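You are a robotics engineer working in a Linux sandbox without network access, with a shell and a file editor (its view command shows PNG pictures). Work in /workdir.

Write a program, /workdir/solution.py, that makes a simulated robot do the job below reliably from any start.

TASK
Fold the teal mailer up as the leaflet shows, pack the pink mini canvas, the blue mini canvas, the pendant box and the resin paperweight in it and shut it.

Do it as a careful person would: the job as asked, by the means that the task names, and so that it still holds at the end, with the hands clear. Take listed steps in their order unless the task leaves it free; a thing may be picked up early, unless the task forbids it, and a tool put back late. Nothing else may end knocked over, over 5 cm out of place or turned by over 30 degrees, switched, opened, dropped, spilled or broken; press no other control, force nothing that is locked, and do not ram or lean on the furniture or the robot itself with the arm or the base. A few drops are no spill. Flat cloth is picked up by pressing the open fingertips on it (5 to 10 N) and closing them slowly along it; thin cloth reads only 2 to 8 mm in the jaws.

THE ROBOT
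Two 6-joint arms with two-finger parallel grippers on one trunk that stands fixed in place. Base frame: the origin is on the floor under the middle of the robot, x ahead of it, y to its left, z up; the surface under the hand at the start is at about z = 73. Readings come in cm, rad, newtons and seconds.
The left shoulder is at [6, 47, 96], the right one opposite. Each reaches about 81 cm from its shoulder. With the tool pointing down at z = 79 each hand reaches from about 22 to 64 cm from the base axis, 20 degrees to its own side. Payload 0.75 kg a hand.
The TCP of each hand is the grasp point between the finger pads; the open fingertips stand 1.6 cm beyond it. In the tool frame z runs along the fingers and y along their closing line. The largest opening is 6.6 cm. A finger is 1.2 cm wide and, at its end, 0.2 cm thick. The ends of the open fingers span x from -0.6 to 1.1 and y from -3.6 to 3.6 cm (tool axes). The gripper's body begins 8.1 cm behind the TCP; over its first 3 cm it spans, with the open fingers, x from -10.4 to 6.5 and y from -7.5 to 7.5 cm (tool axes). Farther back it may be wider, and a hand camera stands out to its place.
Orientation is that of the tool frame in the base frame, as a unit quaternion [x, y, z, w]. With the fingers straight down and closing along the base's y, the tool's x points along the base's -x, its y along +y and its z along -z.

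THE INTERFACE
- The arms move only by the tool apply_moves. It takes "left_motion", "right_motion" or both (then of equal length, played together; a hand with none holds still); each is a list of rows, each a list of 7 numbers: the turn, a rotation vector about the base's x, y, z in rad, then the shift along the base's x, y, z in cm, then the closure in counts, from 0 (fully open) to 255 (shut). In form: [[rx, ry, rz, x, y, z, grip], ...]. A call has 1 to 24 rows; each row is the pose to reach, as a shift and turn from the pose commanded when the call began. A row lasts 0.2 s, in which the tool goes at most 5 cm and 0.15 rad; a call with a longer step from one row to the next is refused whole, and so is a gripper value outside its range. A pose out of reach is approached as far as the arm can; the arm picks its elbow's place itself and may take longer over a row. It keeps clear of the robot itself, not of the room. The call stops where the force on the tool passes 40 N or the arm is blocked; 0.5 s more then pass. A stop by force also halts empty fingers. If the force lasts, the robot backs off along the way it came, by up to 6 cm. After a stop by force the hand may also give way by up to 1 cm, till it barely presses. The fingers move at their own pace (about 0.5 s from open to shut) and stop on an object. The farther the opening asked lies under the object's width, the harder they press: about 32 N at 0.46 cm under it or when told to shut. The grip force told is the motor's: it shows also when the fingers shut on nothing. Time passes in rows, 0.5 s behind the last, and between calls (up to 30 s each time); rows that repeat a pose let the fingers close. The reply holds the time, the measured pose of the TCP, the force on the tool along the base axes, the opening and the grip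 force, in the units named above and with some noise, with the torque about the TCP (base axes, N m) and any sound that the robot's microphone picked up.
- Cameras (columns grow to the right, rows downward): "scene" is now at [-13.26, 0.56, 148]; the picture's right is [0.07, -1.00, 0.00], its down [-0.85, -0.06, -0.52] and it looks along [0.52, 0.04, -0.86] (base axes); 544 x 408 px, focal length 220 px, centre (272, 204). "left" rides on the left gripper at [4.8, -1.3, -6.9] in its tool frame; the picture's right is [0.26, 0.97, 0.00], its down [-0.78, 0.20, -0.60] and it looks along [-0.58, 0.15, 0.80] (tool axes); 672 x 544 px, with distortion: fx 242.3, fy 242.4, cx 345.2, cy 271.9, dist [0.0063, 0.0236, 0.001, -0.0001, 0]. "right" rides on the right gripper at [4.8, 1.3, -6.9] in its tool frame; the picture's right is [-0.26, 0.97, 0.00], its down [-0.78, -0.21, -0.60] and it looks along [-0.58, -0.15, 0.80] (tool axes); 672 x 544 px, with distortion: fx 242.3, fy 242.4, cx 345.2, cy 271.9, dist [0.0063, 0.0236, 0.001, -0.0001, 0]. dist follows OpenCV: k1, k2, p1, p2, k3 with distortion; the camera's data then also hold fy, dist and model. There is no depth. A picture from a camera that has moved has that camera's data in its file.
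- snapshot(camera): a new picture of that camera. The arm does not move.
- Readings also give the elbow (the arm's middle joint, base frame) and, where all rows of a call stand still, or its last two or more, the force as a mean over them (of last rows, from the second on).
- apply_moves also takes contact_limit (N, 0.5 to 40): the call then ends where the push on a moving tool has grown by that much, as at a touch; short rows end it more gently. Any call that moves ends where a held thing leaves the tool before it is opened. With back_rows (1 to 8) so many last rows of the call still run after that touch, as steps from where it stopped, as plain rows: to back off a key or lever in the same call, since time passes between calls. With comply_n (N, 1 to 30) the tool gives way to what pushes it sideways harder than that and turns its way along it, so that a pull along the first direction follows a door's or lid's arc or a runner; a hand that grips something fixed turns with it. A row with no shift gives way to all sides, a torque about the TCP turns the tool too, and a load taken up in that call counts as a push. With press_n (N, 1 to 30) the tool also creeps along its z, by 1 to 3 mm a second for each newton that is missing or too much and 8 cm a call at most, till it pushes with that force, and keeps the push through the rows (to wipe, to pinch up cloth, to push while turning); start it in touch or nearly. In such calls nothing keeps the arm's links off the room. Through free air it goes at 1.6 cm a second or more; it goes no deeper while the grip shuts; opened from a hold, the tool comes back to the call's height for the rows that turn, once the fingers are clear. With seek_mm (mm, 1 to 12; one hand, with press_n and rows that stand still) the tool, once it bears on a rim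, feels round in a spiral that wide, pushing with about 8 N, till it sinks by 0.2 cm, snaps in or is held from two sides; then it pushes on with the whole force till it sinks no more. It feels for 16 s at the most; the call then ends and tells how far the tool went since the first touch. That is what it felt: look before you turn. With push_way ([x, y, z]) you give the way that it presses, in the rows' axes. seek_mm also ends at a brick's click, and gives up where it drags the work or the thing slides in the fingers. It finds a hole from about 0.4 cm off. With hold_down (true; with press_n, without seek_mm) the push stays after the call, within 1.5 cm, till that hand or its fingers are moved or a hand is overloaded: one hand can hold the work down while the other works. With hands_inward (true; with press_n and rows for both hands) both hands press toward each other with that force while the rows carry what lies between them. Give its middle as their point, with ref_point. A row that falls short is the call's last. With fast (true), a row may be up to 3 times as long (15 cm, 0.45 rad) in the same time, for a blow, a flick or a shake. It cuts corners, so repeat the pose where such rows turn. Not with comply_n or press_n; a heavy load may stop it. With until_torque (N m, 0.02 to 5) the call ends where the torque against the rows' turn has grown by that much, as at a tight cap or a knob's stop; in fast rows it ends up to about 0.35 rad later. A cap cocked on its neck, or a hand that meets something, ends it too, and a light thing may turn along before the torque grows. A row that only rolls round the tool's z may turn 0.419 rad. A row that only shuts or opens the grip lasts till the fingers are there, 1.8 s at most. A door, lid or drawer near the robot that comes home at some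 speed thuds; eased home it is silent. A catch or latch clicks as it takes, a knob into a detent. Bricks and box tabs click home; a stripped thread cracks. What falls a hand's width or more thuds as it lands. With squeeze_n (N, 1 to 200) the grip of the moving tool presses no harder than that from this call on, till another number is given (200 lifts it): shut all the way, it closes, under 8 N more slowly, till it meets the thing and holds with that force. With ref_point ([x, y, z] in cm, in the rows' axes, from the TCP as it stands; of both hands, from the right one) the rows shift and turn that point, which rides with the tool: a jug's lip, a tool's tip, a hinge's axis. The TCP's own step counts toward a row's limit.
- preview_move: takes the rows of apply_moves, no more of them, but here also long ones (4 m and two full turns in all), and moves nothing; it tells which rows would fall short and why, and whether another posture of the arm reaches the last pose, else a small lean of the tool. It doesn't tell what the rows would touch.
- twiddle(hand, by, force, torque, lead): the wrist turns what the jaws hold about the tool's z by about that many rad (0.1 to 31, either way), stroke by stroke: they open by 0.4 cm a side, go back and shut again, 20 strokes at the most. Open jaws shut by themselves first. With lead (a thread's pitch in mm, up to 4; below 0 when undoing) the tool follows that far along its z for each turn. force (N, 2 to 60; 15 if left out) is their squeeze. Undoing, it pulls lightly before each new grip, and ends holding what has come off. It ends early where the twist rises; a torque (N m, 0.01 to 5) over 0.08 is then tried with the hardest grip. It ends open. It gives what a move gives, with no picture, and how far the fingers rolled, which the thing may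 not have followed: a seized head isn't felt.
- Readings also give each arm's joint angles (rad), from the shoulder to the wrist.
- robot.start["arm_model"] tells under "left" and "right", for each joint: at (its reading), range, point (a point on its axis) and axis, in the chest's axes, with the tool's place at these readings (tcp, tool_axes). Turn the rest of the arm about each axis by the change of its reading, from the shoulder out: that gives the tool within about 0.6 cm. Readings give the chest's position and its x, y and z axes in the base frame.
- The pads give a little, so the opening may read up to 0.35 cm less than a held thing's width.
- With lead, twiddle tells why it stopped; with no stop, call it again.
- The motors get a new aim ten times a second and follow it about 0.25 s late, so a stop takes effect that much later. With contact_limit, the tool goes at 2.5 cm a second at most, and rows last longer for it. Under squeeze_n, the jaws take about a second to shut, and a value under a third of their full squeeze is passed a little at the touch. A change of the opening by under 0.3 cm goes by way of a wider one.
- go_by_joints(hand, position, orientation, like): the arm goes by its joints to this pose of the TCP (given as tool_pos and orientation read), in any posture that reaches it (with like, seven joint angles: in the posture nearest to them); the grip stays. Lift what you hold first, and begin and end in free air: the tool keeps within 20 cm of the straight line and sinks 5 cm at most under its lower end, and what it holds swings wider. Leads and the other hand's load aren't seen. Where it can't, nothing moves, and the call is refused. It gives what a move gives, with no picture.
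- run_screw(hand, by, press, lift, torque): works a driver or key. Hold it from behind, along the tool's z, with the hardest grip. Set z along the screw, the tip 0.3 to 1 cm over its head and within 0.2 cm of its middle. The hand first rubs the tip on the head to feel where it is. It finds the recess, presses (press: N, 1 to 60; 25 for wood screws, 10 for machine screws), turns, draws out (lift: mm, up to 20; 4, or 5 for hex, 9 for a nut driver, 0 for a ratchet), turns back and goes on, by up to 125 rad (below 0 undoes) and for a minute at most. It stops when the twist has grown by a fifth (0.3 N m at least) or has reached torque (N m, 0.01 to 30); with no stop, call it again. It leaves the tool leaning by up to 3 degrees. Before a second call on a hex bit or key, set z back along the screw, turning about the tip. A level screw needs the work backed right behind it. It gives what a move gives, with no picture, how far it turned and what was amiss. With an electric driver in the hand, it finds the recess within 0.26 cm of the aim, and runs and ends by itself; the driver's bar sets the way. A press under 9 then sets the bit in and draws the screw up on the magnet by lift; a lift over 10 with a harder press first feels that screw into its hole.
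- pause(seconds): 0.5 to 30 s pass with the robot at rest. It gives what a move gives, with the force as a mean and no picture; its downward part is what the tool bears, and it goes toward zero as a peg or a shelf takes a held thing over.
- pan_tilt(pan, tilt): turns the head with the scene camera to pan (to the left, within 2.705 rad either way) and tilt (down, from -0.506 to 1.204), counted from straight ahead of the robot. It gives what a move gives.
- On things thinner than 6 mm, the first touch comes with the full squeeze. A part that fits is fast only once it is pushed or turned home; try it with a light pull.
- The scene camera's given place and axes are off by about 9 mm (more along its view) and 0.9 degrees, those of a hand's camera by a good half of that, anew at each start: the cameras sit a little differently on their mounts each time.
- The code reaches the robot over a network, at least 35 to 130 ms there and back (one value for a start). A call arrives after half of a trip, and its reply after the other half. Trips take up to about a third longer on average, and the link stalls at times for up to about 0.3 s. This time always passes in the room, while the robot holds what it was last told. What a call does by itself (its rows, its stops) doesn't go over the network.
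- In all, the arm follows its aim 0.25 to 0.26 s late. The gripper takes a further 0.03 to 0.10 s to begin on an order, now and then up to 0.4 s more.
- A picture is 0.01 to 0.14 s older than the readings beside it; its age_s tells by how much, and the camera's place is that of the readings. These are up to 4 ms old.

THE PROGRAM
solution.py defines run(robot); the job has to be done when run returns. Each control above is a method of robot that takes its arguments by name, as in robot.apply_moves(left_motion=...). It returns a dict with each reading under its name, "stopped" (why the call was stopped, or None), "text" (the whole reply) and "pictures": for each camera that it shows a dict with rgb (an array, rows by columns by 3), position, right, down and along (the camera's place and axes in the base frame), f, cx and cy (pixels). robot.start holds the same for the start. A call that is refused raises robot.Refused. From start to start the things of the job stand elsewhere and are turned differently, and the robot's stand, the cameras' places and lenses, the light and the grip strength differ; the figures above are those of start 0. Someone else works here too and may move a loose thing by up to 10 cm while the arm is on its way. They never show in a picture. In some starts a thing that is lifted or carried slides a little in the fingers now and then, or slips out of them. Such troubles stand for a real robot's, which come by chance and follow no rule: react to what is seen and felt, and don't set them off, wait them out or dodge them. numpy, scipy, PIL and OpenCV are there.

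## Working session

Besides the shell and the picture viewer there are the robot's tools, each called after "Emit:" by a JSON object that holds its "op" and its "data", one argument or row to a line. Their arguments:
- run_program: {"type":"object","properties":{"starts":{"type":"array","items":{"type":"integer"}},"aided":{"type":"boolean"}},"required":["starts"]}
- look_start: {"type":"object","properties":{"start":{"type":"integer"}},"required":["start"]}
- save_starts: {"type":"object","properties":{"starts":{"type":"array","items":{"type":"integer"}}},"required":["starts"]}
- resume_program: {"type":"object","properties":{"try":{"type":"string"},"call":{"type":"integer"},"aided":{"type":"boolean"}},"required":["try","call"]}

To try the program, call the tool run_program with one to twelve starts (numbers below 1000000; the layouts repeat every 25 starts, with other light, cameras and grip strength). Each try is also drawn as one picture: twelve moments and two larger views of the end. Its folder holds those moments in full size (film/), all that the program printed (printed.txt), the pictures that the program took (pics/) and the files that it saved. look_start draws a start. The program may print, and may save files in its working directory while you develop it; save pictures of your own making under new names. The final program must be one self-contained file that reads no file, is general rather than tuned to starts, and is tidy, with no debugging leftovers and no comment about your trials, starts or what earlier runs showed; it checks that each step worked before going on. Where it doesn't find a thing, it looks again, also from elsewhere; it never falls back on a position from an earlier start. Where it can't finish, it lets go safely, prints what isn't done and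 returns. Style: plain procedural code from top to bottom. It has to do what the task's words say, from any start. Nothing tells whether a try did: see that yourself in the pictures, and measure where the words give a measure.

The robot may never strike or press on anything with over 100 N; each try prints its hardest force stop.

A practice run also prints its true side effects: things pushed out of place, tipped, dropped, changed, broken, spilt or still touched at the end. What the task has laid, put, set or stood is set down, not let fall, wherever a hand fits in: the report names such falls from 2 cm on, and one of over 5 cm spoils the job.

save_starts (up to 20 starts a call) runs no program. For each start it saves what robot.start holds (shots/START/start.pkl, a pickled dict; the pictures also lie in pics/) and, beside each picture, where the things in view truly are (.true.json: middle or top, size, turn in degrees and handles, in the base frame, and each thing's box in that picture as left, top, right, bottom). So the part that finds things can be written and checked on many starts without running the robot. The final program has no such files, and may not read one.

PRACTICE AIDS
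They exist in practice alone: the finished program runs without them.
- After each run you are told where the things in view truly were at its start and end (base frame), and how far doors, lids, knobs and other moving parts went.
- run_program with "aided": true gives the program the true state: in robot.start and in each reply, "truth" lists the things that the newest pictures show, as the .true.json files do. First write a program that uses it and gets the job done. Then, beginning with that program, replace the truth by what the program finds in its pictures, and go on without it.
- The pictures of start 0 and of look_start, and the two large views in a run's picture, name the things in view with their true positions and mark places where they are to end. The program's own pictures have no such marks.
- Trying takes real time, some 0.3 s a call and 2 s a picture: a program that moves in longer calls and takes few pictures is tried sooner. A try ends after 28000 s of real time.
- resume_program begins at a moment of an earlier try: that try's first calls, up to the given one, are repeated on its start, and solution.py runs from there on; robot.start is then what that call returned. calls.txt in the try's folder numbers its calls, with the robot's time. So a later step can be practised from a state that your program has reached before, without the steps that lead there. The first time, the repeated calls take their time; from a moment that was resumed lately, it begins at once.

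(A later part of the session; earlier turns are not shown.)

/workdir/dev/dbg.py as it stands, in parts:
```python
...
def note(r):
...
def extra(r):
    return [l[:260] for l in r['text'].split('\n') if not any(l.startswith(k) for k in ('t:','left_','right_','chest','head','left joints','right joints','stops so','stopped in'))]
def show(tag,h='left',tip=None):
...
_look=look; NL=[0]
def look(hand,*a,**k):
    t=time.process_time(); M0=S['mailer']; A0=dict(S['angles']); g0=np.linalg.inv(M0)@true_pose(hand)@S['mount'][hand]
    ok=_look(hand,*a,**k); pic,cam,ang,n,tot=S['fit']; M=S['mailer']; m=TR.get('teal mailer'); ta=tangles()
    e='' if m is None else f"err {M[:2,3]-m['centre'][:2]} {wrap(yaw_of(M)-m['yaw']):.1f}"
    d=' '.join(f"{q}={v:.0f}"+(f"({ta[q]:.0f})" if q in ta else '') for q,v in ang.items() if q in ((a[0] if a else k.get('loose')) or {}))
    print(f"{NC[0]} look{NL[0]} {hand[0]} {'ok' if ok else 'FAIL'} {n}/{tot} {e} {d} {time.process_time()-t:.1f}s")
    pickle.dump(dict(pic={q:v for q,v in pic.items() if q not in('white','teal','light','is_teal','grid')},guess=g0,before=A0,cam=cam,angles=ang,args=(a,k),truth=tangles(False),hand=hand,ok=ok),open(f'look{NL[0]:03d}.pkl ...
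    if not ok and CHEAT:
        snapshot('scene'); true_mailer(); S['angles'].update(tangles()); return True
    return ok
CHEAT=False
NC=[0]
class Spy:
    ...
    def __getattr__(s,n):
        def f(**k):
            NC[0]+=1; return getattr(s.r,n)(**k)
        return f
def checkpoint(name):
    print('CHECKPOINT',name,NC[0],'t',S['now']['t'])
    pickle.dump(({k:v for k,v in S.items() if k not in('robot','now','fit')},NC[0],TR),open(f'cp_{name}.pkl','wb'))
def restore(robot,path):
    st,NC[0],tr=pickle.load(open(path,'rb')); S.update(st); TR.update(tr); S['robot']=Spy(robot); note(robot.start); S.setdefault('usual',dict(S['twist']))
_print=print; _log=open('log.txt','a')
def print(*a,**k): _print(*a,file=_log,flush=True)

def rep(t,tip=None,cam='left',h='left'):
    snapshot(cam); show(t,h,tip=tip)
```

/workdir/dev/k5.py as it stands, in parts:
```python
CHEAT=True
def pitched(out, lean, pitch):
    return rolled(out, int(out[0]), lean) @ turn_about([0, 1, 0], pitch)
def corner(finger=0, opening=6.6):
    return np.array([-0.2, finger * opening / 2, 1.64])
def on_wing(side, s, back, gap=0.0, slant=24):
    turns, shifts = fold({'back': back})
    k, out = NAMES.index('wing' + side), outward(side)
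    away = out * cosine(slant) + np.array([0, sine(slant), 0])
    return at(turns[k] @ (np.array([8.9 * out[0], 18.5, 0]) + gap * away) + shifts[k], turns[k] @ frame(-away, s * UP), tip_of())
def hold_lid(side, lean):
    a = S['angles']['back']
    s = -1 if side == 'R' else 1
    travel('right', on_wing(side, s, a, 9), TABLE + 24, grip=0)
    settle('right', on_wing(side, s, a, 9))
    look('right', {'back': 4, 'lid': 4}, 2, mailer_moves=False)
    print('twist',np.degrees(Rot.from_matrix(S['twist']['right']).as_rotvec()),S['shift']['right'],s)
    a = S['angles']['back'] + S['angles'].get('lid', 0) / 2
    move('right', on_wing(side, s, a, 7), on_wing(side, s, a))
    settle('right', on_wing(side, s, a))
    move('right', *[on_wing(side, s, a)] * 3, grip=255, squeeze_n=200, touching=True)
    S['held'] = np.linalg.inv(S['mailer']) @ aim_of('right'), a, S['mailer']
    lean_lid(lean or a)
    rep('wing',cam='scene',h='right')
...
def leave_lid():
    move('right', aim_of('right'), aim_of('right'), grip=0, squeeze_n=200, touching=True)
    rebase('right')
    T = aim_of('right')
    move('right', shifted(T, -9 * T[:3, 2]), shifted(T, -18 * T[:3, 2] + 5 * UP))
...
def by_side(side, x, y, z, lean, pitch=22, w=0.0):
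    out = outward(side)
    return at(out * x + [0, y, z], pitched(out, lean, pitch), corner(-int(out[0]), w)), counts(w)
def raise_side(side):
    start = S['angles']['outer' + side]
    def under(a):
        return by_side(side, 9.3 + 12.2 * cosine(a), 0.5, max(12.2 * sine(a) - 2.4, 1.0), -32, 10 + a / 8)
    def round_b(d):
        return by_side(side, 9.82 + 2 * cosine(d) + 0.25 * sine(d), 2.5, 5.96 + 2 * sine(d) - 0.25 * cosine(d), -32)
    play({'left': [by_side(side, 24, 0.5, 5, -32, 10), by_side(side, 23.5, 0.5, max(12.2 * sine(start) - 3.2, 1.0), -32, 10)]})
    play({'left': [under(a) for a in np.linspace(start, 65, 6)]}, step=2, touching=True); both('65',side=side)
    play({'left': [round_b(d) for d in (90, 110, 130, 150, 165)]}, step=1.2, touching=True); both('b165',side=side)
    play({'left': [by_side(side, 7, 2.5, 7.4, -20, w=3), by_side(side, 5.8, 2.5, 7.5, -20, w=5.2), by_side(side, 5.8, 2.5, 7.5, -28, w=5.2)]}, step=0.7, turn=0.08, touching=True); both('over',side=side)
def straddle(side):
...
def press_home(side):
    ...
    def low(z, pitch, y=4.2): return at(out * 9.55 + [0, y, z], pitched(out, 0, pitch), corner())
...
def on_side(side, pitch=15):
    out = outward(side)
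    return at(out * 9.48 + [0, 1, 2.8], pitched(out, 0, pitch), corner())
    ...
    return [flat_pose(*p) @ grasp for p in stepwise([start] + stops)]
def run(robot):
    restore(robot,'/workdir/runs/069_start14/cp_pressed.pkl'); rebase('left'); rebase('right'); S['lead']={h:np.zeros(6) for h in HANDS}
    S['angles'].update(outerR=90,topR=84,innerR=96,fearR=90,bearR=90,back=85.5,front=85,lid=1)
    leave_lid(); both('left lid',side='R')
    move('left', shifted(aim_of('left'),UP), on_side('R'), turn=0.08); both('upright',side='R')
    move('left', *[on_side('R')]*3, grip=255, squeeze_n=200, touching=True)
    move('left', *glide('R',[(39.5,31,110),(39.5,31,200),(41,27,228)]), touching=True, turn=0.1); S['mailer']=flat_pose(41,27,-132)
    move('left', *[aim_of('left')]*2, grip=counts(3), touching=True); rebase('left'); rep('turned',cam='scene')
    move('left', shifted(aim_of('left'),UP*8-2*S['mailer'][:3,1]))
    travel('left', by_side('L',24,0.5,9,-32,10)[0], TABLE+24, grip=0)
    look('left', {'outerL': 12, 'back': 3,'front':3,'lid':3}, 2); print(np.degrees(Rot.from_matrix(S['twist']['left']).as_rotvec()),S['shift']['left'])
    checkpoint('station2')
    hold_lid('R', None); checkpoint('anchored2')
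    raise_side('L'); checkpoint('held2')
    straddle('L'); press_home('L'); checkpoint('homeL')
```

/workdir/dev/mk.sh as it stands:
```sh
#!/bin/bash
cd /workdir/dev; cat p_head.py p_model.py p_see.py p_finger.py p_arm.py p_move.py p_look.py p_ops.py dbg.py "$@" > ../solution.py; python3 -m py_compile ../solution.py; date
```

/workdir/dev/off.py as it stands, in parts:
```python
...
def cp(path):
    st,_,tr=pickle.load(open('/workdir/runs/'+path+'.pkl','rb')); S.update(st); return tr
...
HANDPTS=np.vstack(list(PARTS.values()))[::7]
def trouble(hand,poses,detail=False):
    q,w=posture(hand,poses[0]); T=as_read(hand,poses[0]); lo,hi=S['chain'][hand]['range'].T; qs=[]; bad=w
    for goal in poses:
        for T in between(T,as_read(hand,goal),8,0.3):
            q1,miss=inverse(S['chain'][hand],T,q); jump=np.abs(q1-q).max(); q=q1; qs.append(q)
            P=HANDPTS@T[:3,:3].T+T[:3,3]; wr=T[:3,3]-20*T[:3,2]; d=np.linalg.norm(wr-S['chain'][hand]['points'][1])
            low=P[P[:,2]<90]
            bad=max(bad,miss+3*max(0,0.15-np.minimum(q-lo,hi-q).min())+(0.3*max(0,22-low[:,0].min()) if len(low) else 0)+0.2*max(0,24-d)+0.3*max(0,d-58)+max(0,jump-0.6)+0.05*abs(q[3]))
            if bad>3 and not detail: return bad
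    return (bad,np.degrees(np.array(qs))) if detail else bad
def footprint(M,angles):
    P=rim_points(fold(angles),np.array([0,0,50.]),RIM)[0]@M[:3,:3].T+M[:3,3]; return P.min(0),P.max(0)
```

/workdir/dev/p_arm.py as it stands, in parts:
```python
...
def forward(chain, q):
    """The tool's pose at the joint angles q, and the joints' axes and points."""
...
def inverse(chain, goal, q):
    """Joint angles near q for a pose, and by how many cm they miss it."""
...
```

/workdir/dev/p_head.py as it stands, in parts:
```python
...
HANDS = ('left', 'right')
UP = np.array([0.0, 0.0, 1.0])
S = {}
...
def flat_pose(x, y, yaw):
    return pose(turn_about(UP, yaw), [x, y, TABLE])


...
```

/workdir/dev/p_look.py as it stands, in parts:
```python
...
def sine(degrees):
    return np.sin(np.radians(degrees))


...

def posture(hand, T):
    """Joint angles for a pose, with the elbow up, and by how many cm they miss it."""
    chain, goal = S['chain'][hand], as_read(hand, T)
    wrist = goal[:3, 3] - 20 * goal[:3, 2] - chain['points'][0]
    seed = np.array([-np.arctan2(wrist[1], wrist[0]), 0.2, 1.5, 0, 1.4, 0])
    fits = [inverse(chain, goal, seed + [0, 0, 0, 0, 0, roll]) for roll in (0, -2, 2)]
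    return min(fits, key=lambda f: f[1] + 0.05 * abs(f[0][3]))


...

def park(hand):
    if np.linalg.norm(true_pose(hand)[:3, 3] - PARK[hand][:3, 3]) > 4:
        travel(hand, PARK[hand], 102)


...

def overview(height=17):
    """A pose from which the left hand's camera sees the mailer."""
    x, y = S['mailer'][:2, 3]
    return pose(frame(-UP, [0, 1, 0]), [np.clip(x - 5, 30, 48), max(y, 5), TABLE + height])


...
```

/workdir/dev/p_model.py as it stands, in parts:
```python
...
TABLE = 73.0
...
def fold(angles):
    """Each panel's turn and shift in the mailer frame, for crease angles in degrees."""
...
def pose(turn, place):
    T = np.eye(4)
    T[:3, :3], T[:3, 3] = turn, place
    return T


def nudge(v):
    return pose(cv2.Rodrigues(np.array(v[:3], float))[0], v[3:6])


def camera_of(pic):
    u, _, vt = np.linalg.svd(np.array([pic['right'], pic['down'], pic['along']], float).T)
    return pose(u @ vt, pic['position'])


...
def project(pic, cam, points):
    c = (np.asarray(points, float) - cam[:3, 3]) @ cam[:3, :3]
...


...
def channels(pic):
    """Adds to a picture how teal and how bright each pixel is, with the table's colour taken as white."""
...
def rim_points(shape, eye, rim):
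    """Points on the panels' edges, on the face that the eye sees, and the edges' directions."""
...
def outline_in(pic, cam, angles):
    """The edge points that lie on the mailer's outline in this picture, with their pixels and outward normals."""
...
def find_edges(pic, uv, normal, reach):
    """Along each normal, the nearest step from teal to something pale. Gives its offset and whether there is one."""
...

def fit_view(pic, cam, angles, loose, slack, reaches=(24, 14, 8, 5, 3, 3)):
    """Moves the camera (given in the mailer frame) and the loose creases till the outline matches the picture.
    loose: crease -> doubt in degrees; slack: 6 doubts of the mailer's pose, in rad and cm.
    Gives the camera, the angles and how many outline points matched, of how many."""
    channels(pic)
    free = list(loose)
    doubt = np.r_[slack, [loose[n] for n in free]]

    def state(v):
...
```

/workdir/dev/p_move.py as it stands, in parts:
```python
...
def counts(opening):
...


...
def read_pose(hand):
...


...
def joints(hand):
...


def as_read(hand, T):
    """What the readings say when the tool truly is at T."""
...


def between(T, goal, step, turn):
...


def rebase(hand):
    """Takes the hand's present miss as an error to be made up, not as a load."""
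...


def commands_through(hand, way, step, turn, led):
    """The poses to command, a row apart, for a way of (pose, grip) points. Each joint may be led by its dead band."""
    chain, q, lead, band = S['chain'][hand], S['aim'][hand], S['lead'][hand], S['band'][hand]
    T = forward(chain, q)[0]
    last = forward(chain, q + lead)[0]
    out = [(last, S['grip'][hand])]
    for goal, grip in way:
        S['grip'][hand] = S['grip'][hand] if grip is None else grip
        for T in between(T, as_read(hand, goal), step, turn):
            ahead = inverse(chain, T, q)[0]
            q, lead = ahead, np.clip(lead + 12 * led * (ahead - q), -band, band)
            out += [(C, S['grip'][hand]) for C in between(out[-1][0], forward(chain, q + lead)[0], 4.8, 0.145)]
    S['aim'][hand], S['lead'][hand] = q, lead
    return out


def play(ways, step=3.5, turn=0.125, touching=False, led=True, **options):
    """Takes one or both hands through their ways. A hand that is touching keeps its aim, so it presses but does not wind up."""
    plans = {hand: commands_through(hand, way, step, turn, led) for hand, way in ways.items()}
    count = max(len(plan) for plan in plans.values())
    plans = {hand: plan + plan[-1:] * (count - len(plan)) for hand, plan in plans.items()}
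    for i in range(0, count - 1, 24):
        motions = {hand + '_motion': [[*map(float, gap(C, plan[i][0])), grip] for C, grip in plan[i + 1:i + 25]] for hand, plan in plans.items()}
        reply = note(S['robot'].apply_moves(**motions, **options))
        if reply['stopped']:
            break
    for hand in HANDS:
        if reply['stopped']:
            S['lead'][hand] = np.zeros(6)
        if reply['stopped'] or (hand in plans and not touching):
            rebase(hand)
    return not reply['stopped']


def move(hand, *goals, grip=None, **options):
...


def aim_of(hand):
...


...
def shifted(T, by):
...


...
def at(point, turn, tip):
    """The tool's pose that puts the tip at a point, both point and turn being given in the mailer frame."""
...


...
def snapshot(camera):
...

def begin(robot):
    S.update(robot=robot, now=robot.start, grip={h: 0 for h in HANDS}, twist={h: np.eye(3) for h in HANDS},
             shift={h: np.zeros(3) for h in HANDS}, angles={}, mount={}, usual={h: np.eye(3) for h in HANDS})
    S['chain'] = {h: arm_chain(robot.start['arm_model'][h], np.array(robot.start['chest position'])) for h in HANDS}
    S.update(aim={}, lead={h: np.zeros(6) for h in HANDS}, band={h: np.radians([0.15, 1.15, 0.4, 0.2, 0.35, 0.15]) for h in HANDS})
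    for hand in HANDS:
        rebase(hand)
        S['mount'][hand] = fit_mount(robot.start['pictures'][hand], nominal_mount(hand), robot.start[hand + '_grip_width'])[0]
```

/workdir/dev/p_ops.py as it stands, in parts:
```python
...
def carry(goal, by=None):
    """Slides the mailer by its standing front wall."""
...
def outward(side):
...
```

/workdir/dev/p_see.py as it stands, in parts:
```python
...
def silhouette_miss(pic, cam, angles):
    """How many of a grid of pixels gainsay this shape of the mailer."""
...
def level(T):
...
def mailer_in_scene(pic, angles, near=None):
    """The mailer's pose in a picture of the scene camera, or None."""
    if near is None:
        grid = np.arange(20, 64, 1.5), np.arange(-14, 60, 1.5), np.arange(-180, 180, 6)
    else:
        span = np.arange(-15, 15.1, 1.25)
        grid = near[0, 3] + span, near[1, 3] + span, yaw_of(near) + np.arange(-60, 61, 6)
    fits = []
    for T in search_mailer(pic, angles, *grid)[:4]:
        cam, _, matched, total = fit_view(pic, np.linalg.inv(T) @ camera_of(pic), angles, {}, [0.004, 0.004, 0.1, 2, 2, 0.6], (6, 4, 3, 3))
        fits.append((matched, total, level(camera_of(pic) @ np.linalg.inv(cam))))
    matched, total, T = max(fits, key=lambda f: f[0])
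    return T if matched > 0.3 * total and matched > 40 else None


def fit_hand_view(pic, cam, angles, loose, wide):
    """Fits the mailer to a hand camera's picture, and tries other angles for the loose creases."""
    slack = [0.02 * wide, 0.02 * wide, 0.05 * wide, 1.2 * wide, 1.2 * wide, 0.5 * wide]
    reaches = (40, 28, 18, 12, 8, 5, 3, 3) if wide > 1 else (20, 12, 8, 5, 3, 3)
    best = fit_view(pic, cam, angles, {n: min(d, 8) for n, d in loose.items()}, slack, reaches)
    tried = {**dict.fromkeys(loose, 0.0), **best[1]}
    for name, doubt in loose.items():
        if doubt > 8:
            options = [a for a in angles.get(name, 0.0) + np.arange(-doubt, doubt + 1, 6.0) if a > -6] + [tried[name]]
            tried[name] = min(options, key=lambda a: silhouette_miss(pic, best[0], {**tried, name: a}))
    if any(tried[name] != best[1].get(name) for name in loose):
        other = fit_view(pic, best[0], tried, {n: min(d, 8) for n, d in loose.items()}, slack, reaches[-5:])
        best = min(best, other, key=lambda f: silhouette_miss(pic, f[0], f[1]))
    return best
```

```bash
cd /workdir; cat runs/071_start14/log.txt | cut -c1-400; cat runs/070_start14/log.txt | cut -c1-300; nproc; free -g
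```

```text
[ 41.31   9.63 122.21   5.9   34.32 174.98] [[ 0.73 -0.67  0.12 33.82]
 [-0.63 -0.74 -0.23 21.03]
 [ 0.24  0.09 -0.97 85.29]
 [ 0.    0.    0.    1.  ]]
   TEXT 322 ['left hand out of reach, approached as far as the arm can: row 2 (row 2: joint 6 at its end (1 is at the shoulder); short by 1.0 cm and 0.017 rad)']
t: 555.2
left_tool_pos: [33.89, 20.93, 89.66]
left_orientation: [0.923, -0.36, 0.115, 0.073]
left_ft_force: [-0.5, -0.4, -8.7]
left_torque: [-0.25, -0.21, 0.06]
left_grip_width: 6.6
left_grip_force: 0.0
left_joint angles: [0.721, 0.066, 0.0, 2.091, 0.089, 0.719, 3.058]
left_elbow: [12.0, 41.7, 125.5]
left hand out of reach, approached as far as the arm can: row 2 (row 2: joint 6 at its end (1 is at the shoulder); short by 1.0 cm and 0.017 rad)
right_tool_pos: [34.78, 1.25, 97.9]
right_orientation: [0.57, 0.594, 0.372, -0.429]
right_ft_force: [4.3, 4.8, -4.2]
right_torque: [-0.04, -0.05, -0.12]
right_grip_width: 6.6
right_grip_force: 0.1
right_joint angles: [0.771, 0.405, 0.0, 1.737, 1.599, 0.815, 1.166]
right_elbow: [18.38, -34.9, 121.21]
left joints allow a turn about the tool's z of: [6.109, 0.0]
chest position: [0.01, -0.01, 95.99]
chest axes: [[1.0, 0.0, 0.0], [0.0, 1.0, 0.0], [0.0, 0.0, 1.0]]
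head pan, tilt: [0.45, 0.949]
stops so far: 1, the hardest at 40 N
[ 41.31   3.78 119.81   5.1   41.2  175.21] [[ 0.72 -0.68  0.14 33.89]
 [-0.64 -0.73 -0.24 20.93]
 [ 0.27  0.09 -0.96 89.7 ]
 [ 0.    0.    0.    1.  ]]
312 left lid [9.6 3.6 1.9] F[2. 0. 4.] R[ 9. 11. -5.] w2.24 | [42.0, 28.4, 73.2] y92 t0 back=85.9 bearR=90.0 fearR=90.0 front=84.1 innerR=95.9 lid=0.5 outerR=90.4 topR=84.5 wingR=0.2
315 upright [9.5 1.  2.6] F[12. -2. -6.] R[10. 10. -6.] w2.24 | [41.9, 28.4, 73.1] y92 t0 back=85.9 bearR=89.5 fearR=89.5 front=84.1 innerR=96.0 lid=0.5 outerR=89.5 topR=83.3 wingR=0.2
320 turned l [9.2 1.5 2.9] F[ 1. -1. -0.] w3.0 | [39.9, 28.7, 73.1] y-130 t0 back=86 bearR=90 fearR=90 front=84 innerR=99 outerR=90 topR=80
323 look0 l ok 104/153 err [ 0.02 -0.3 ] 0.6 front=85(84) lid=1(0) back=86(86) outerL=32 0.2s
[-1.93  0.18 -0.6 ] [0.   0.   0.04]
CHECKPOINT station2 323 t 555.0
328 look1 r ok 129/245 err [ 0.02 -0.3 ] 0.6 lid=2(0) back=85(86) 0.1s
twist [ 2.35 -2.38  2.16] [ 0.64 -3.32 -1.96] -1
335 wing r [ 8.7  6.5 12.6] F[-3. -8.  6.] w0.2 | [43.2, 37.8, 83.6] y-167 t59 back=86 bearR=90 front=84 innerR=99 lid=-2 outerR=90 topR=80 tuck=-2
CHECKPOINT anchored2 335 t 593.4
  STOP stopped in row 12 (left hand): the force on the tool passed its limit at 40 N (the readings are from after the
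339 65 [-14.4   0.7   9.3] F[16. -2. -5.] R[-0. -0.  0.] w0.00 | [49.4, 35.4, 77.9] y175 t7 back=82.5 bearL=75.3 fearL=77.6 front=82.5 lid=-50.0 topR=73.3
342 b165 [-8.4  2.2  7.6] F[3. 1. 4.] R[-1. -1.  1.] w0.00 | [49.3, 35.5, 77.9] y175 t12 back=82.7 fearL=77.6 front=82.8 lid=-43.8 topR=73.3
345 over [-7.3  2.5  7.1] F[-16.  -9.   3.] R[ 1.  4. -2.] w5.05 | [49.8, 34.8, 77.4] y173 t2 back=82.5 front=82.5 lid=-56.5 topR=73.3
CHECKPOINT held2 345 t 603.5
348 44 [-8.8  2.5  4.9] F[ 3. -0.  6.] R[ 0.  1. -1.] w3.80 | [49.5, 35.3, 77.6] y174 t10 back=82.7 front=82.8 lid=-44.7 topR=73.3
351 88 [-9.6  2.5  3.4] F[-11.  -2.   5.] R[ 1.  2. -2.] w1.16 | [49.6, 34.3, 76.1] y173 t6 back=82.7 front=82.8 lid=-46.6 topR=73.3
355 pitched [-9.9  3.9  3.1] F[ 2. -3.  6.] R[ 2.  2. -1.] w0.00 | [49.7, 33.3, 75.1] y173 t5 back=82.8 front=83.0 lid=-56.7 topR=73.2
CHECKPOINT pitchedL 355 t 614.0
358 low 1.7 [-9.8  4.   2.8] F[ 4. -4.  9.] R[ 2.  2. -2.] w0.00 | [49.7, 32.6, 74.4] y173 t9 back=82.8 front=83.0 lid=-60.1 topR=73.2
361 low 1.0 [-9.7  4.3  2.6] F[ 1. -5. 14.] R[ 1.  1. -2.] w0.00 | [49.9, 32.3, 74.2] y174 t11 back=82.8 front=83.0 lid=-60.1 topR=73.2
364 slid [-9.7  4.3  2.6] F[-0. -5. 14.] R[ 1.  2. -2.] w0.00 | [49.9, 32.3, 74.2] y174 t10 back=82.8 front=83.0 lid=-60.1 topR=73.2
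367 opened [-8.9  4.6  2.6] F[ -3. -11.  13.] R[ 3.  4. -2.] w1.95 | [50.3, 32.3, 74.4] y173 t11 back=82.6 front=82.6 lid=-63.0 topR=72.7
370 deeper [-8.9  4.8  2.6] F[-15.  -7.  24.] R[ 3.  5. -4.] w1.95 | [50.3, 32.2, 74.2] y172 t10 back=82.6 front=82.6 lid=-60.3 topR=72.7
CHECKPOINT homeL 371 t 622.3
2
               total        used        free      shared  buff/cache   available
Mem:               3           0           3           0           0           3
Swap:              0           0           0
```

```bash
cd /workdir; grep -h -o -E "(left|right) hand [^\[]{0,160}" runs/*/log.txt | sed -E 's/[0-9.]+/N/g' | sort | uniq -c | sort -rn | head -20; grep -h "STOP" runs/*/log.txt | sed -E 's/[0-9.]+/N/g' | sort | uniq -c | sort -rn | head; cat dev/lk.py dev/t22.py; ls runs/069_start14
```

```text
      3 left hand out of reach, approached as far as the arm can: row N (row N: joint N, N, N at
      2 right hand out of reach, approached as far as the arm can: row N (row N: joint N at its en
      2 left hand out of reach, approached as far as the arm can: row N (row N: the arm would meet
      2 left hand out of reach, approached as far as the arm can: row N (row N: joint N at its end
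      1 left hand out of reach, approached as far as the arm can: row N (row N: the arm is stretch
      1 left hand out of reach, approached as far as the arm can: row N (row N: the arm can't take that pose from this posture; short by N cm and N rad)
      1 left hand out of reach, approached as far as the arm can: row N (row N: joint N, N, N at i
      1 left hand out of reach, approached as far as the arm can: row N (row N: joint N at its end (N is at the shoulder); short by N cm and N rad)']
      1 left hand out of reach, approached as far as the arm can: row N (row N: joint N at its end (N is at the shoulder); short by N cm and N rad)
     32   STOP stopped in row N (left hand): the force on the tool passed its limit at N N (the readings are from after the 
      8   STOP stopped in row N (left hand): the held thing left the tool; the commanded pose is now the measured one
      4   STOP stopped in row N (left hand): the force on the tool passed its limit at N N (the readings are from after the
      1 ## pN qN b-N gN tN ledN pushN: --  a=N w N N STOP A[-N  N] B[-N   N] > A[-N  N] B[-N   N] F[-N  N  N] [-N  N   N] d[ N -N]
import sys
from v import *
ims=[]
for f in sys.argv[2:]:
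    r,n=f.split(':'); d=pickle.load(open(glob.glob(f'/workdir/runs/{r}*/look{int(n):03d}.pkl')[0],'rb'))
    ims.append(draw(d['pic'],d['cam'],d['angles'],float(sys.argv[1]),True))
tile(ims,2 if len(ims)!=3 and len(ims)<5 else 3)
exec(open('/workdir/dev/off.py').read())
exec(open('/workdir/dev/k5.py').read())
cp('069_start14/cp_pressed')
b,Q=trouble('left',glide('R',[(39.5,31,110),(39.5,31,200),(41,27,228)]),True); print(b); print(Q[::4].round())
S['mailer']=flat_pose(41,27,-132)
for s in (1,-1): print(s,trouble('right',[on_wing('R',s,86,9),on_wing('R',s,86)]),on_wing('R',s,86)[:3,0], (np.vstack(list(PARTS.values()))@on_wing('R',s,86)[:3,:3].T+on_wing('R',s,86)[:3,3]).min(0))
A=dict(outerR=90,topR=84,innerR=96,fearR=90,bearR=90,back=85.5,front=85,lid=1,outerL=27,bearL=76,fearL=78)
for T,w in [(on_side('R'),1),(by_side('L',10,2.5,8,-32)[0],0),(by_side('L',5.8,2.5,7.5,-28,w=5.2)[0],5.2),(by_side('L',7,2.8,3,9,w=3)[0],3),(by_side('L',9,2.8,2.4,0,w=1)[0],1)]:
    print(worst(clearance(rel(T),A,w,skip_fingers=NAMES)))
calls.txt
cp_low.pkl
cp_pressed.pkl
cp_slid.pkl
film
film.png
log.txt
pics
printed.txt
solution.py
```

```bash
cd /workdir/dev; mkdir -p bak1; cp p_*.py dbg.py bak1/
python3 - <<'E'
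import re
s=open('p_model.py').read()
i=s.index('def fit_view(')
s=s[:i]+'''def fit_view(pic, view, slack, angles, loose, reaches, start=None):
    """Moves the camera and the loose creases till the outline matches the picture.
    view: offsets -> the camera in the mailer frame; slack: the doubts of these offsets; loose: crease -> doubt in degrees.
    Gives the offsets, the angles and how many outline points matched, of how many."""
    channels(pic)
    free, n = list(loose), len(slack)
    doubt = np.r_[slack, [loose[name] for name in free]]

    def state(v):
        w = v * doubt
        return view(w[:n]), {**angles, **{name: angles.get(name, 0.0) + d for name, d in zip(free, w[n:])}}

    v, matched, total = np.zeros(len(doubt)), 0, 0
    if start is not None:
        v[:n] = start / doubt[:n]
    for reach in reaches:
        rim, uv, normal = outline_in(pic, *state(v))
        total = len(rim)
        off, found = find_edges(pic, uv, normal, reach) if total >= 8 else (None, [])
        if np.sum(found) < 8:
            return np.zeros(n), angles, 0, total
        rim, goal, normal = rim[found], (uv + off[:, None] * normal)[found], normal[found]

        def miss(u):
            c, a = state(u)
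            return np.sum((project(pic, c, rim_points(fold(a), c[:3, 3], rim)[0]) - goal) * normal, 1)

        for _ in range(3):
            e = miss(v)
            J = np.array([(miss(v + 1e-3 * d) - e) / 1e-3 for d in np.eye(len(v))]).T
            width = max(0.7, reach / 4)
            w = 0.3 / width ** 2 / (1 + (e / width) ** 2)
            v = v - np.linalg.solve(J.T @ (J * w[:, None]) + np.eye(len(v)), J.T @ (w * e) + v)
        matched = int(np.sum(np.abs(miss(v)) < 1.3))
    return (v * doubt)[:n], state(v)[1], matched, total
'''
open('p_model.py','w').write(s)

s=open('p_see.py').read()
a=s.index("        cam, _, matched, total = fit_view(pic, np.linalg.inv(T)"); b=s.index("    matched, total, T = max(fits")
s=s[:a]+'''        cam = np.linalg.inv(T) @ camera_of(pic)
        w, _, matched, total = fit_view(pic, lambda w: nudge(w) @ cam, [0.004, 0.004, 0.1, 2, 2, 0.6], angles, {}, (6, 4, 3, 3))
        fits.append((matched, total, level(T @ np.linalg.inv(nudge(w)))))
'''+s[b:]
a=s.index('def fit_hand_view')
s=s[:a]+'''def fit_hand_view(pic, view, slack, angles, loose, wide):
    """Fits the mailer to a hand camera's picture, and tries other angles for the loose creases."""
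    reaches = (40, 28, 18, 12, 8, 5, 3, 3) if wide > 1 else (20, 12, 8, 5, 3, 3)
    near = {name: min(doubt, 8) for name, doubt in loose.items()}
    best = fit_view(pic, view, slack, angles, near, reaches)
    tried = {**dict.fromkeys(loose, 0.0), **best[1]}
    for name, doubt in loose.items():
        if doubt > 8:
            options = [a for a in angles.get(name, 0.0) + np.arange(-doubt, doubt + 1, 6.0) if a > -6] + [tried[name]]
            tried[name] = min(options, key=lambda a: silhouette_miss(pic, view(best[0]), {**tried, name: a}))
    if any(tried[name] != best[1].get(name) for name in loose):
        other = fit_view(pic, view, slack, tried, near, reaches[-5:], best[0])
        best = min(best, other, key=lambda f: silhouette_miss(pic, view(f[0]), f[1]))
    return best
'''
open('p_see.py','w').write(s)

s=open('p_arm.py').read()
s+='''

def postures_for(chain, goal):
    """The two elbow-up postures for a pose; the wrist bends one way in the first and the other way in the second."""
    wrist = goal[:3, 3] - 20 * goal[:3, 2] - chain['points'][0]
    free = {**chain, 'range': np.r_[chain['range'][:3], [(-9, 9)] * 3]}
    seed = np.array([-np.arctan2(wrist[1], wrist[0]), 0.2, 1.5, 0, 1.4, 0])
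    for roll in (0, -2, 2):
        q, miss = inverse(free, goal, seed + [0, 0, 0, 0, 0, roll])
        if miss < 0.05:
            break
    both = [q, np.r_[q[:3], q[3] + np.pi, -q[4], q[5] + np.pi]]
    return [np.clip((p + np.pi) % (2 * np.pi) - np.pi, *chain['range'].T) for p in sorted(both, key=lambda p: -p[4])]


def follow(chain, q, poses):
    """How ill a way through these poses suits the arm when it starts in the posture q (under 1 is good)."""
    T, worst = poses[0], 0
    for goal in poses:
        for T in between(T, goal, 8, 0.3):
            ahead, miss = inverse(chain, T, q)
            room = np.minimum(ahead - chain['range'][:, 0], chain['range'][:, 1] - ahead).min()
            stretch = np.linalg.norm(T[:3, 3] - 20 * T[:3, 2] - chain['points'][1])
            worst = max(worst, miss + 6 * max(0, 0.2 - room) + max(0, np.abs(ahead - q).max() - 0.6)
                        + 0.25 * max(0, 24 - stretch, stretch - 58.5) + 0.08 * abs(ahead[3]) + 0.03 * abs(ahead[5]))
            if worst > 6:
                return worst
            q = ahead
    return worst
'''
open('p_arm.py','w').write(s)

s=open('p_move.py').read()
s=s.replace('''            out += [(C, S['grip'][hand]) for C in between(out[-1][0], forward(chain, q + lead)[0], 4.8, 0.145)]''',
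'''            lead = np.clip(q + lead, *chain['range'].T) - q
            out += [(C, S['grip'][hand]) for C in between(out[-1][0], forward(chain, q + lead)[0], 4.8, 0.145)]''')
s=s.replace('''        if reply['stopped']:
            break
    for hand in HANDS:
        if reply['stopped']:
            S['lead'][hand] = np.zeros(6)
        if reply['stopped'] or (hand in plans and not touching):
            rebase(hand)
    return not reply['stopped']
''','''        short = 'out of reach' in reply['text']
        if reply['stopped'] or short:
            break
    for hand in HANDS:
        if reply['stopped'] or (short and hand in plans):
            S['lead'][hand] = np.zeros(6)
        if reply['stopped'] or (hand in plans and (short or not touching)):
            rebase(hand)
    return not (reply['stopped'] or short)
''')
s=s.replace("usual={h: np.eye(3) for h in HANDS})","usual={h: np.eye(3) for h in HANDS},\n             unsure=dict.fromkeys(HANDS, 3.5))")
open('p_move.py','w').write(s)

s=open('p_look.py').read()
a=s.index('def posture(');b=s.index('def park(')
s=s[:a]+'''def plan_posture(hand, poses):
    """How ill a way through these poses suits the arm at best, and the posture in which to begin it."""
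    chain, way = S['chain'][hand], [as_read(hand, T) for T in poses]
    return min(((follow(chain, q, way), q) for q in postures_for(chain, way[0])), key=lambda plan: plan[0])


def strain(hand, poses):
    return plan_posture(hand, poses)[0]


def raised(T, height):
    return shifted(T, UP * max(0, height - T[2, 3]))


def swing(hand, q):
    """Goes through free air to a posture, joint by joint."""
    T = forward(S['chain'][hand], q)[0]
    try:
        note(S['robot'].go_by_joints(hand=hand, position=T[:3, 3].tolist(), orientation=Rot.from_matrix(T[:3, :3]).as_quat().tolist(),
                                     like=np.insert(q, 2, 0).tolist()))
    except S['robot'].Refused:
        return False
    S['lead'][hand] = np.zeros(6)
    rebase(hand)
    return True


def travel(hand, goal, height, grip=None, then=()):
    """Goes up to a height, across by the joints and down to the goal, in the posture that suits the poses to follow.
    Tells whether the hand got there."""
    chain = S['chain'][hand]
    up, over = raised(aim_of(hand), height), raised(goal, height)
    end = plan_posture(hand, [over, goal, *then])[1]
    start = inverse(chain, as_read(hand, up), S['aim'][hand])[0]
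    if start[4] * end[4] > 0 and min(abs(start[4]), abs(end[4])) > 0.15:
        count = int(np.abs(end - start).max() / 0.11) + 1
        way = [forward(chain, start + (end - start) * i / count)[0] for i in range(1, count + 1)]
        way = [raised(pose(T[:3, :3] @ S['twist'][hand], T[:3, 3] + S['shift'][hand]), height - 1) for T in way]
        if play({hand: [(up, None)] + [(T, grip) for T in way + [goal]]}, step=4.5, turn=0.14):
            return True
        if S['now']['stopped']:
            return False
    move(hand, raised(aim_of(hand), height + 3), step=4.5)
    swing(hand, inverse(chain, as_read(hand, shifted(over, 3 * UP)), end)[0])
    return np.abs(joints(hand) - end).max() < 0.5 and move(hand, goal, grip=grip, step=4.5)


'''+s[b:]
a=s.index('def look(');b=s.index('def overview(')
s=s[:a]+'''def look(hand, loose=None, wide=1):
    """Takes a picture with a hand's camera and corrects the mailer's pose, its loose creases and the hand's own pose.
    wide scales the doubt about the mailer's pose. Tells whether the mailer was recognised."""
    pic, read, before = snapshot(hand), read_pose(hand), S['mailer']
    slack = np.r_[0.05 * wide, 1.2 * wide, 1.2 * wide, [np.radians(S['unsure'][hand])] * 3, [0.2] * 3]

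    def poses(w):
        return before @ nudge([0, 0, *w[:3], 0]), pose(read[:3, :3] @ S['usual'][hand] @ cv2.Rodrigues(w[3:6])[0], read[:3, 3] + w[6:])

    def view(w):
        M, T = poses(w)
        return np.linalg.inv(M) @ T @ S['mount'][hand]

    w, angles, matched, total = fit_hand_view(pic, view, slack, S['angles'], loose or {}, wide)
    S['fit'] = pic, view(w), angles, matched, total, w
    if matched < max(25, 0.35 * total) or np.abs(w / slack)[3:].max() > 4:
        return False
    S['angles'], (S['mailer'], T) = angles, poses(w)
    S['twist'][hand], S['shift'][hand] = read[:3, :3].T @ T[:3, :3], w[6:]
    S['usual'][hand] = S['usual'][hand] @ cv2.Rodrigues(w[3:6] * (0.3 if S['unsure'][hand] < 2 else 1))[0]
    S['unsure'][hand] = 1.3
    return True


'''+s[b:]
open('p_look.py','w').write(s)

s=open('dbg.py').read()
s=s.replace("pic,cam,ang,n,tot=S['fit']","pic,cam,ang,n,tot,w=S['fit']").replace("{e} {d} {time","{e} {d} tw{np.degrees(w[3:6]).round(1)} sh{w[6:].round(1)} {time")
s=s.replace("S.setdefault('usual',dict(S['twist']))","S.setdefault('usual',dict(S['twist'])); S.setdefault('unsure',{'left':1.3,'right':3.5})")
s=s.replace("'stops so','stopped in')","'stops so','stopped in')")
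s=s.replace("def f(**k):\n            NC[0]+=1; return getattr(s.r,n)(**k)","def f(**k):\n            NC[0]+=1\n            try: r=getattr(s.r,n)(**k)\n            except s.Refused as e: print('  REFUSED',NC[0],n,str(e)[:200]); raise\n            if n=='go_by_joints': print('  joints',NC[0],k['hand'],np.degrees(k['like']).round(),'->',np.degrees(r[k['hand']+'_joint angles']).round(),'t',S['now']['t'],r['t'])\n            return r")
open('dbg.py','w').write(s)
s=open('off.py').read()
a=s.index('def trouble(');b=s.index('def footprint')
s=s[:a]+'''def trouble(hand,poses,detail=False):
    bad,q=plan_posture(hand,poses); qs=[]; T=as_read(hand,poses[0]); keep=0
    if bad>3 and not detail: return bad
    for goal in poses:
        for T in between(T,as_read(hand,goal),8,0.3):
            if detail: q=inverse(S['chain'][hand],T,q)[0]; qs.append(q)
            P=HANDPTS@T[:3,:3].T+T[:3,3]; low=P[P[:,2]<90]
            keep=max(keep,0.3*max(0,22-low[:,0].min()) if len(low) else 0)
    return (bad+keep,np.degrees(np.array(qs))) if detail else bad+keep
'''+s[b:]
open('off.py','w').write(s)
E
cat > t23.py <<'E'
exec(open('/workdir/dev/off.py').read())
exec(open('/workdir/dev/k5.py').read())
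import time
cp('069_start14/cp_pressed')
print(S['usual'],S['twist'])
def leftway(side):
    out=outward(side)
    return [by_side(side,24,0.5,5,-32,10)[0],by_side(side,20,0.5,3,-32,14)[0],by_side(side,10,2.5,8,-32)[0],by_side(side,5.8,2.5,7.5,-28,w=5.2)[0],by_side(side,7,2.8,3,9,w=3)[0],by_side(side,9,2.8,2.4,0,w=1)[0],at(out*9.55+[0,4.2,1],pitched(out,0,47),corner())]
for x,y,yaw in [(41,27,-132),(41,27,-140),(41,27,-148),(42,25,-140),(40,25,-140),(43,24,-140),(43,27,-140),(40,25,-150),(44,24,-150)]:
    S['mailer']=flat_pose(x,y,yaw); t=time.time()
    b,Q=trouble('left',leftway('L'),True)
    print((x,y,yaw),round(b,2),Q.min(0).round(),Q.max(0).round())
    for s in (1,-1):
        b,Q=trouble('right',[raised(on_wing('R',s,86,9),97),on_wing('R',s,86,9),on_wing('R',s,86)],True); print('     ',s,round(b,2),Q[0].round(),Q[-1].round())
    print(time.time()-t)
E
python3 t23.py
```

```text
{'left': array([[ 1.  , -0.01,  0.02],
       [ 0.01,  1.  , -0.04],
       [-0.02,  0.04,  1.  ]]), 'right': array([[1., 0., 0.],
       [0., 1., 0.],
       [0., 0., 1.]])} {'left': array([[ 1.  , -0.05, -0.02],
       [ 0.05,  1.  , -0.05],
       [ 0.03,  0.05,  1.  ]]), 'right': array([[ 1.  , -0.05, -0.05],
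       [ 0.05,  1.  ,  0.06],
       [ 0.05, -0.06,  1.  ]])}
(41, 27, -132) 0.54 [-9. 27. 50. 18. 14. 29.] [ 18.  60. 122. 124.  91. 140.]
      1 0.17 [ 71.  26.  93.  91. -22. -80.] [ 68.  50.  71.  85. -20. -74.]
      -1 0.56 [ 69.  25.  99.  51. -20. 139.] [ 66.  50.  77.  39. -20. 150.]
0.06235551834106445
(41, 27, -140) 7.04 [-6. 29. 20. 27. 17. 36.] [ 18.  70. 117. 109. 106. 133.]
      1 0.84 [ 78.  29.  88. 100. -35. -82.] [ 72.  52.  67.  95. -30. -79.]
      -1 1.77 [ 76.  27.  95.  75. -30. 122.] [ 71.  51.  75.  63. -27. 132.]
0.0841360092163086
(41, 27, -148) 13.05 [-2. 30. 25. 27. 21. 43.] [ 18.  70. 112.  97. 105. 127.]
      1 1.75 [ 83.  34.  78. -73.  47.  97.] [ 76.  55.  60. -77.  41.  98.]
      -1 2.82 [ 82.  32.  87. -91.  41. -66.] [  75.   54.   69. -100.   36.  -60.]
0.09946513175964355
(42, 25, -140) 16.22 [ -4.  70.   2.  34. 107. 144.] [  3.  70.   2.  94. 126. 175.]
      1 0.53 [ 76.  26.  93.  96. -33. -78.] [ 71.  49.  73.  89. -29. -73.]
      -1 1.46 [ 74.  25. 100.  69. -29. 127.] [ 69.  48.  80.  56. -27. 139.]
0.14157509803771973
(40, 25, -140) 1.4 [-4. 28. 33. 24. 16. 34.] [ 21.  68. 119. 115.  99. 131.]
      1 1.13 [ 78.  26.  94.  96. -35. -77.] [ 73.  48.  75.  88. -30. -70.]
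      -1 2.06 [ 77.  24. 101.  71. -31. 127.] [ 71.  47.  82.  57. -29. 139.]
0.05741477012634277
(43, 24, -140) 12.83 [-3. 32. 26. 19. 19. 42.] [ 21.  68. 111. 109. 101. 134.]
      1 0.23 [ 74.  25.  94.  94. -32. -77.] [ 69.  48.  75.  86. -27. -70.]
      -1 1.16 [ 73.  24. 101.  66. -28. 130.] [ 68.  48.  82.  52. -27. 142.]
0.07858443260192871
(43, 27, -140) 12.7 [-5. 31. 26. 25. 19. 42.] [ 17.  67. 112. 105. 103. 132.]
      1 0.24 [ 75.  30.  86. 100. -33. -83.] [ 70.  53.  64.  97. -29. -82.]
      -1 1.16 [ 74.  28.  94.  73. -28. 122.] [ 69.  52.  72.  63. -25. 131.]
0.08570599555969238
(40, 25, -150) 12.91 [ 1. 30. 25. 27. 20. 43.] [ 21.  69. 112.  98. 105. 128.]
      1 2.26 [ 85.  32.  82. -74.  50. 100.] [ 78.  52.  67. -80.  43. 104.]
      -1 3.36 [ 84.  30.  91. -91.  45. -64.] [  77.   51.   75. -101.   39.  -55.]
0.09540534019470215
(44, 24, -150) 15.98 [ 2. 35. 22. 25. 25. 53.] [ 20.  70. 102.  90. 105. 130.]
      1 1.07 [ 80.  31.  84. -76.  46. 100.] [ 73.  52.  66. -81.  40. 103.]
      -1 2.16 [ 79.  29.  92. -94.  40. -63.] [  72.   51.   75. -105.   36.  -54.]
0.08511471748352051
```

```bash
cd /workdir/dev; cat > t23.py <<'E'
exec(open('/workdir/dev/off.py').read())
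exec(open('/workdir/dev/k5.py').read())
import time,itertools
cp('069_start14/cp_pressed'); S['twist']={h:np.eye(3) for h in HANDS}
def leftway(side):
    out=outward(side)
    return [by_side(side,22.5,0.5,9,-27,10)[0],by_side(side,22,0.5,3,-27,10)[0],by_side(side,10,2.5,8,-32)[0],by_side(side,5.8,2.5,7.5,-28,w=5.2)[0],by_side(side,7,2.8,3,9,w=3)[0],by_side(side,9,2.8,2.4,0,w=1)[0],at(out*9.55+[0,4.2,1],pitched(out,0,47),corner())]
for yaw in (-120,-125,-130,-135,-140,-145):
    print('yaw',yaw)
    for y in (23,25,27,29,31):
        row=''
        for x in (36,38,40,42,44):
            S['mailer']=flat_pose(x,y,yaw)
            b=trouble('left',leftway('L'))
            r=[trouble('right',[raised(on_wing('R',s,86,9),97),on_wing('R',s,86,9),on_wing('R',s,86)]) for s in (1,-1)]
            row+=f' | {b:4.1f} {r[0]:4.1f} {r[1]:4.1f}'
        print(y,row)
E
python3 t23.py
```

```text
yaw -120
23  | 16.5  0.0  2.0 | 13.6  0.0  1.3 | 11.0  0.0  0.8 |  8.8  0.1  0.3 |  6.9  0.1  0.1
25  | 15.8  0.0  1.5 | 12.5  0.0  2.5 |  9.7  0.0  1.0 |  7.4  0.0  0.5 |  5.5  0.1  0.1
27  | 14.6  0.0  1.1 | 11.0  0.0  1.4 |  8.0  0.0  1.3 |  5.7  0.0  0.7 |  3.8  0.1  0.1
29  | 12.8  0.1  0.6 |  8.8  0.0  1.0 |  5.8  0.0  2.3 |  3.5  0.0  0.9 |  1.8  0.3  0.2
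31  |  9.8  0.1  0.5 |  5.7  0.1  0.5 |  2.9  0.1  1.2 |  1.3  0.1  1.3 |  0.9  0.7  1.8
yaw -125
23  | 12.1  0.1  1.3 |  9.1  0.1  0.7 |  6.6  0.0  0.4 |  4.5  0.0  1.0 |  2.9  0.0  1.9
25  | 10.6  0.2  1.3 |  7.4  0.1  0.7 |  4.8  0.1  0.2 |  2.8  0.0  0.5 |  1.3  0.0  1.1
27  |  8.5  0.2  1.2 |  5.1  0.1  0.6 |  2.6  0.1  0.2 |  1.2  0.1  0.2 |  0.8  0.1  0.6
29  |  5.4  0.2  1.2 |  2.1  0.1  0.6 |  1.0  0.1  0.1 |  0.9  0.1  0.2 |  0.7  0.1  0.2
31  |  1.4  0.2  1.3 |  1.0  0.1  0.7 |  0.9  0.1  0.2 |  0.8  0.3  0.2 |  0.7  0.9  0.7
yaw -130
23  |  6.7  0.9  2.0 |  3.9  0.3  1.4 |  1.8  0.1  0.8 |  0.9  0.1  0.2 |  0.6  0.1  0.2
25  |  4.4  0.9  2.1 |  1.6  0.3  1.4 |  0.9  0.1  0.8 |  0.8  0.1  0.2 |  0.6  0.1  0.1
27  |  1.5  0.9  2.1 |  1.0  0.3  1.5 |  0.9  0.1  0.9 |  0.7  0.1  0.2 |  0.6  0.1  0.2
29  |  0.9  0.9  2.1 |  0.9  0.3  1.5 |  0.8  0.1  0.9 |  0.6  0.1  0.3 |  0.5  0.1  0.2
31  |  0.8  0.9  2.1 |  0.8  0.3  1.5 |  0.7  0.2  0.9 |  0.6  0.2  0.3 |  0.5  0.3  0.3
yaw -135
23  |  1.2  1.6  2.8 |  0.9  1.0  2.2 |  0.7  0.4  1.6 |  0.6  0.1  1.0 |  0.7  0.1  0.4
25  |  0.9  1.6  2.8 |  0.8  1.0  2.2 |  0.7  0.4  1.6 |  0.6  0.1  1.0 |  0.7  0.1  0.4
27  |  0.8  1.6  2.8 |  0.7  1.0  2.2 |  0.6  0.4  1.6 |  0.5  0.1  1.0 |  0.7  0.1  0.4
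29  |  0.7  1.6  2.8 |  0.7  1.0  2.2 |  0.6  0.4  1.6 |  0.5  0.2  1.0 |  0.8  0.2  0.4
31  |  0.6  1.6  2.8 |  0.6  1.0  2.2 |  0.5  0.4  1.6 |  0.4  0.2  1.0 |  1.0  0.3  0.6
yaw -140
23  |  0.8  2.3  3.5 |  0.7  1.7  2.9 |  0.5  1.0  2.3 |  0.7  0.4  1.7 |  7.0  0.1  1.1
25  |  0.7  2.3  3.5 |  0.6  1.7  2.9 |  0.5  1.1  2.3 |  0.7  0.5  1.7 |  6.7  0.2  1.1
27  |  0.6  2.3  3.5 |  0.6  1.7  2.9 |  0.5  1.1  2.3 |  0.7  0.5  1.7 |  8.0  0.2  1.1
29  |  0.6  2.3  3.5 |  0.5  1.7  2.9 |  0.4  1.1  2.3 |  0.8  0.5  1.7 | 17.8  0.2  1.1
31  |  0.5  2.3  3.5 |  0.4  1.7  2.9 |  0.4  1.1  2.3 |  0.9  0.6  1.9 |  7.8  0.5  1.4
yaw -145
23  |  0.6  2.9  4.2 |  0.5  2.3  3.6 |  0.7  1.7  3.0 |  6.0  1.1  2.4 |  9.4  0.5  1.8
25  |  0.5  2.9  4.2 |  0.5  2.3  3.6 |  0.7  1.7  3.0 |  6.2  1.1  2.4 |  9.3  0.5  1.8
27  |  0.5  2.9  4.2 |  0.4  2.3  3.6 |  0.7  1.7  3.0 |  6.2  1.1  2.4 |  9.2  0.5  1.8
29  |  0.4  2.9  4.2 |  0.4  2.3  3.6 |  0.7  1.7  3.0 |  6.7  1.1  2.4 |  9.2  0.5  1.8
31  |  0.4  2.9  4.2 |  0.3  2.4  3.7 |  0.7  1.9  3.2 | 10.2  1.5  2.8 |  9.2  1.0  2.3
```

```bash
cd /workdir/dev; python3 - <<'E'
s=open('k5.py').read().split('def run(')[0]
s=s.replace("    s = -1 if side == 'R' else 1\n","    s = 1\n")
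s=s.replace("travel('right', on_wing(side, s, a, 9), TABLE + 24, grip=0)","print('travel',travel('right', on_wing(side, s, a, 9), TABLE + 24, grip=0, then=[on_wing(side, s, a)]))")
s=s.replace("look('right', {'back': 4, 'lid': 4}, 2, mailer_moves=False)","look('right', {'back': 2, 'lid': 2}, 0.25)")
s=s.replace("play({'left': [by_side(side, 24, 0.5, 5, -32, 10), by_side(side, 23.5, 0.5, max(12.2 * sine(start) - 3.2, 1.0), -32, 10)]})",
"play({'left': [by_side(side, 22.5, 0.5, 8, -27, 10), by_side(side, 22.3, 0.5, max(12.2 * sine(start) - 3.2, 1.0), -27, 10)]})")
s=s.replace("max(12.2 * sine(a) - 2.4, 1.0), -32, 10 + a / 8)","max(12.2 * sine(a) - 2.4, 1.0), -25 - a / 10, 10 + a / 8)")
s=s.replace("CHEAT=True","CHEAT=False")
open('k7.py','w').write(s+'''
def run(robot):
    restore(robot,'/workdir/runs/069_start14/cp_pressed.pkl'); rebase('left'); rebase('right'); S['lead']={h:np.zeros(6) for h in HANDS}
    S['angles'].update(outerR=90,topR=84,innerR=96,fearR=90,bearR=90,back=85.5,front=85,lid=1)
    S['twist']['right']=np.eye(3); S['shift']['right']=np.zeros(3)
    leave_lid(); 
    move('left', shifted(aim_of('left'),UP), on_side('R'), turn=0.08)
    move('left', aim_of('left'), grip=counts(3)); move('left', shifted(aim_of('left'),UP*8-2*S['mailer'][:3,1]))
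    print('carry',carry(flat_pose(41.5,28.5,-132),138)); rep('turned',cam='scene')
    print('travel',travel('left', by_side('L',22.5,0.5,11,-27,10)[0], TABLE+26, grip=0, then=[by_side('L',10,2.5,8,-32)[0],at(outward('L')*9.55+[0,4.2,1],pitched(outward('L'),0,47),corner())]))
    look('left', {'outerL': 12, 'back': 2,'front':2,'lid':2}, 2)
    checkpoint('station2')
    hold_lid('R', None); checkpoint('anchored2')
    raise_side('L'); checkpoint('held2')
    straddle('L'); press_home('L'); checkpoint('homeL')
''')
E
./mk.sh k7.py
```

```text
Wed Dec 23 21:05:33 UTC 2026
```

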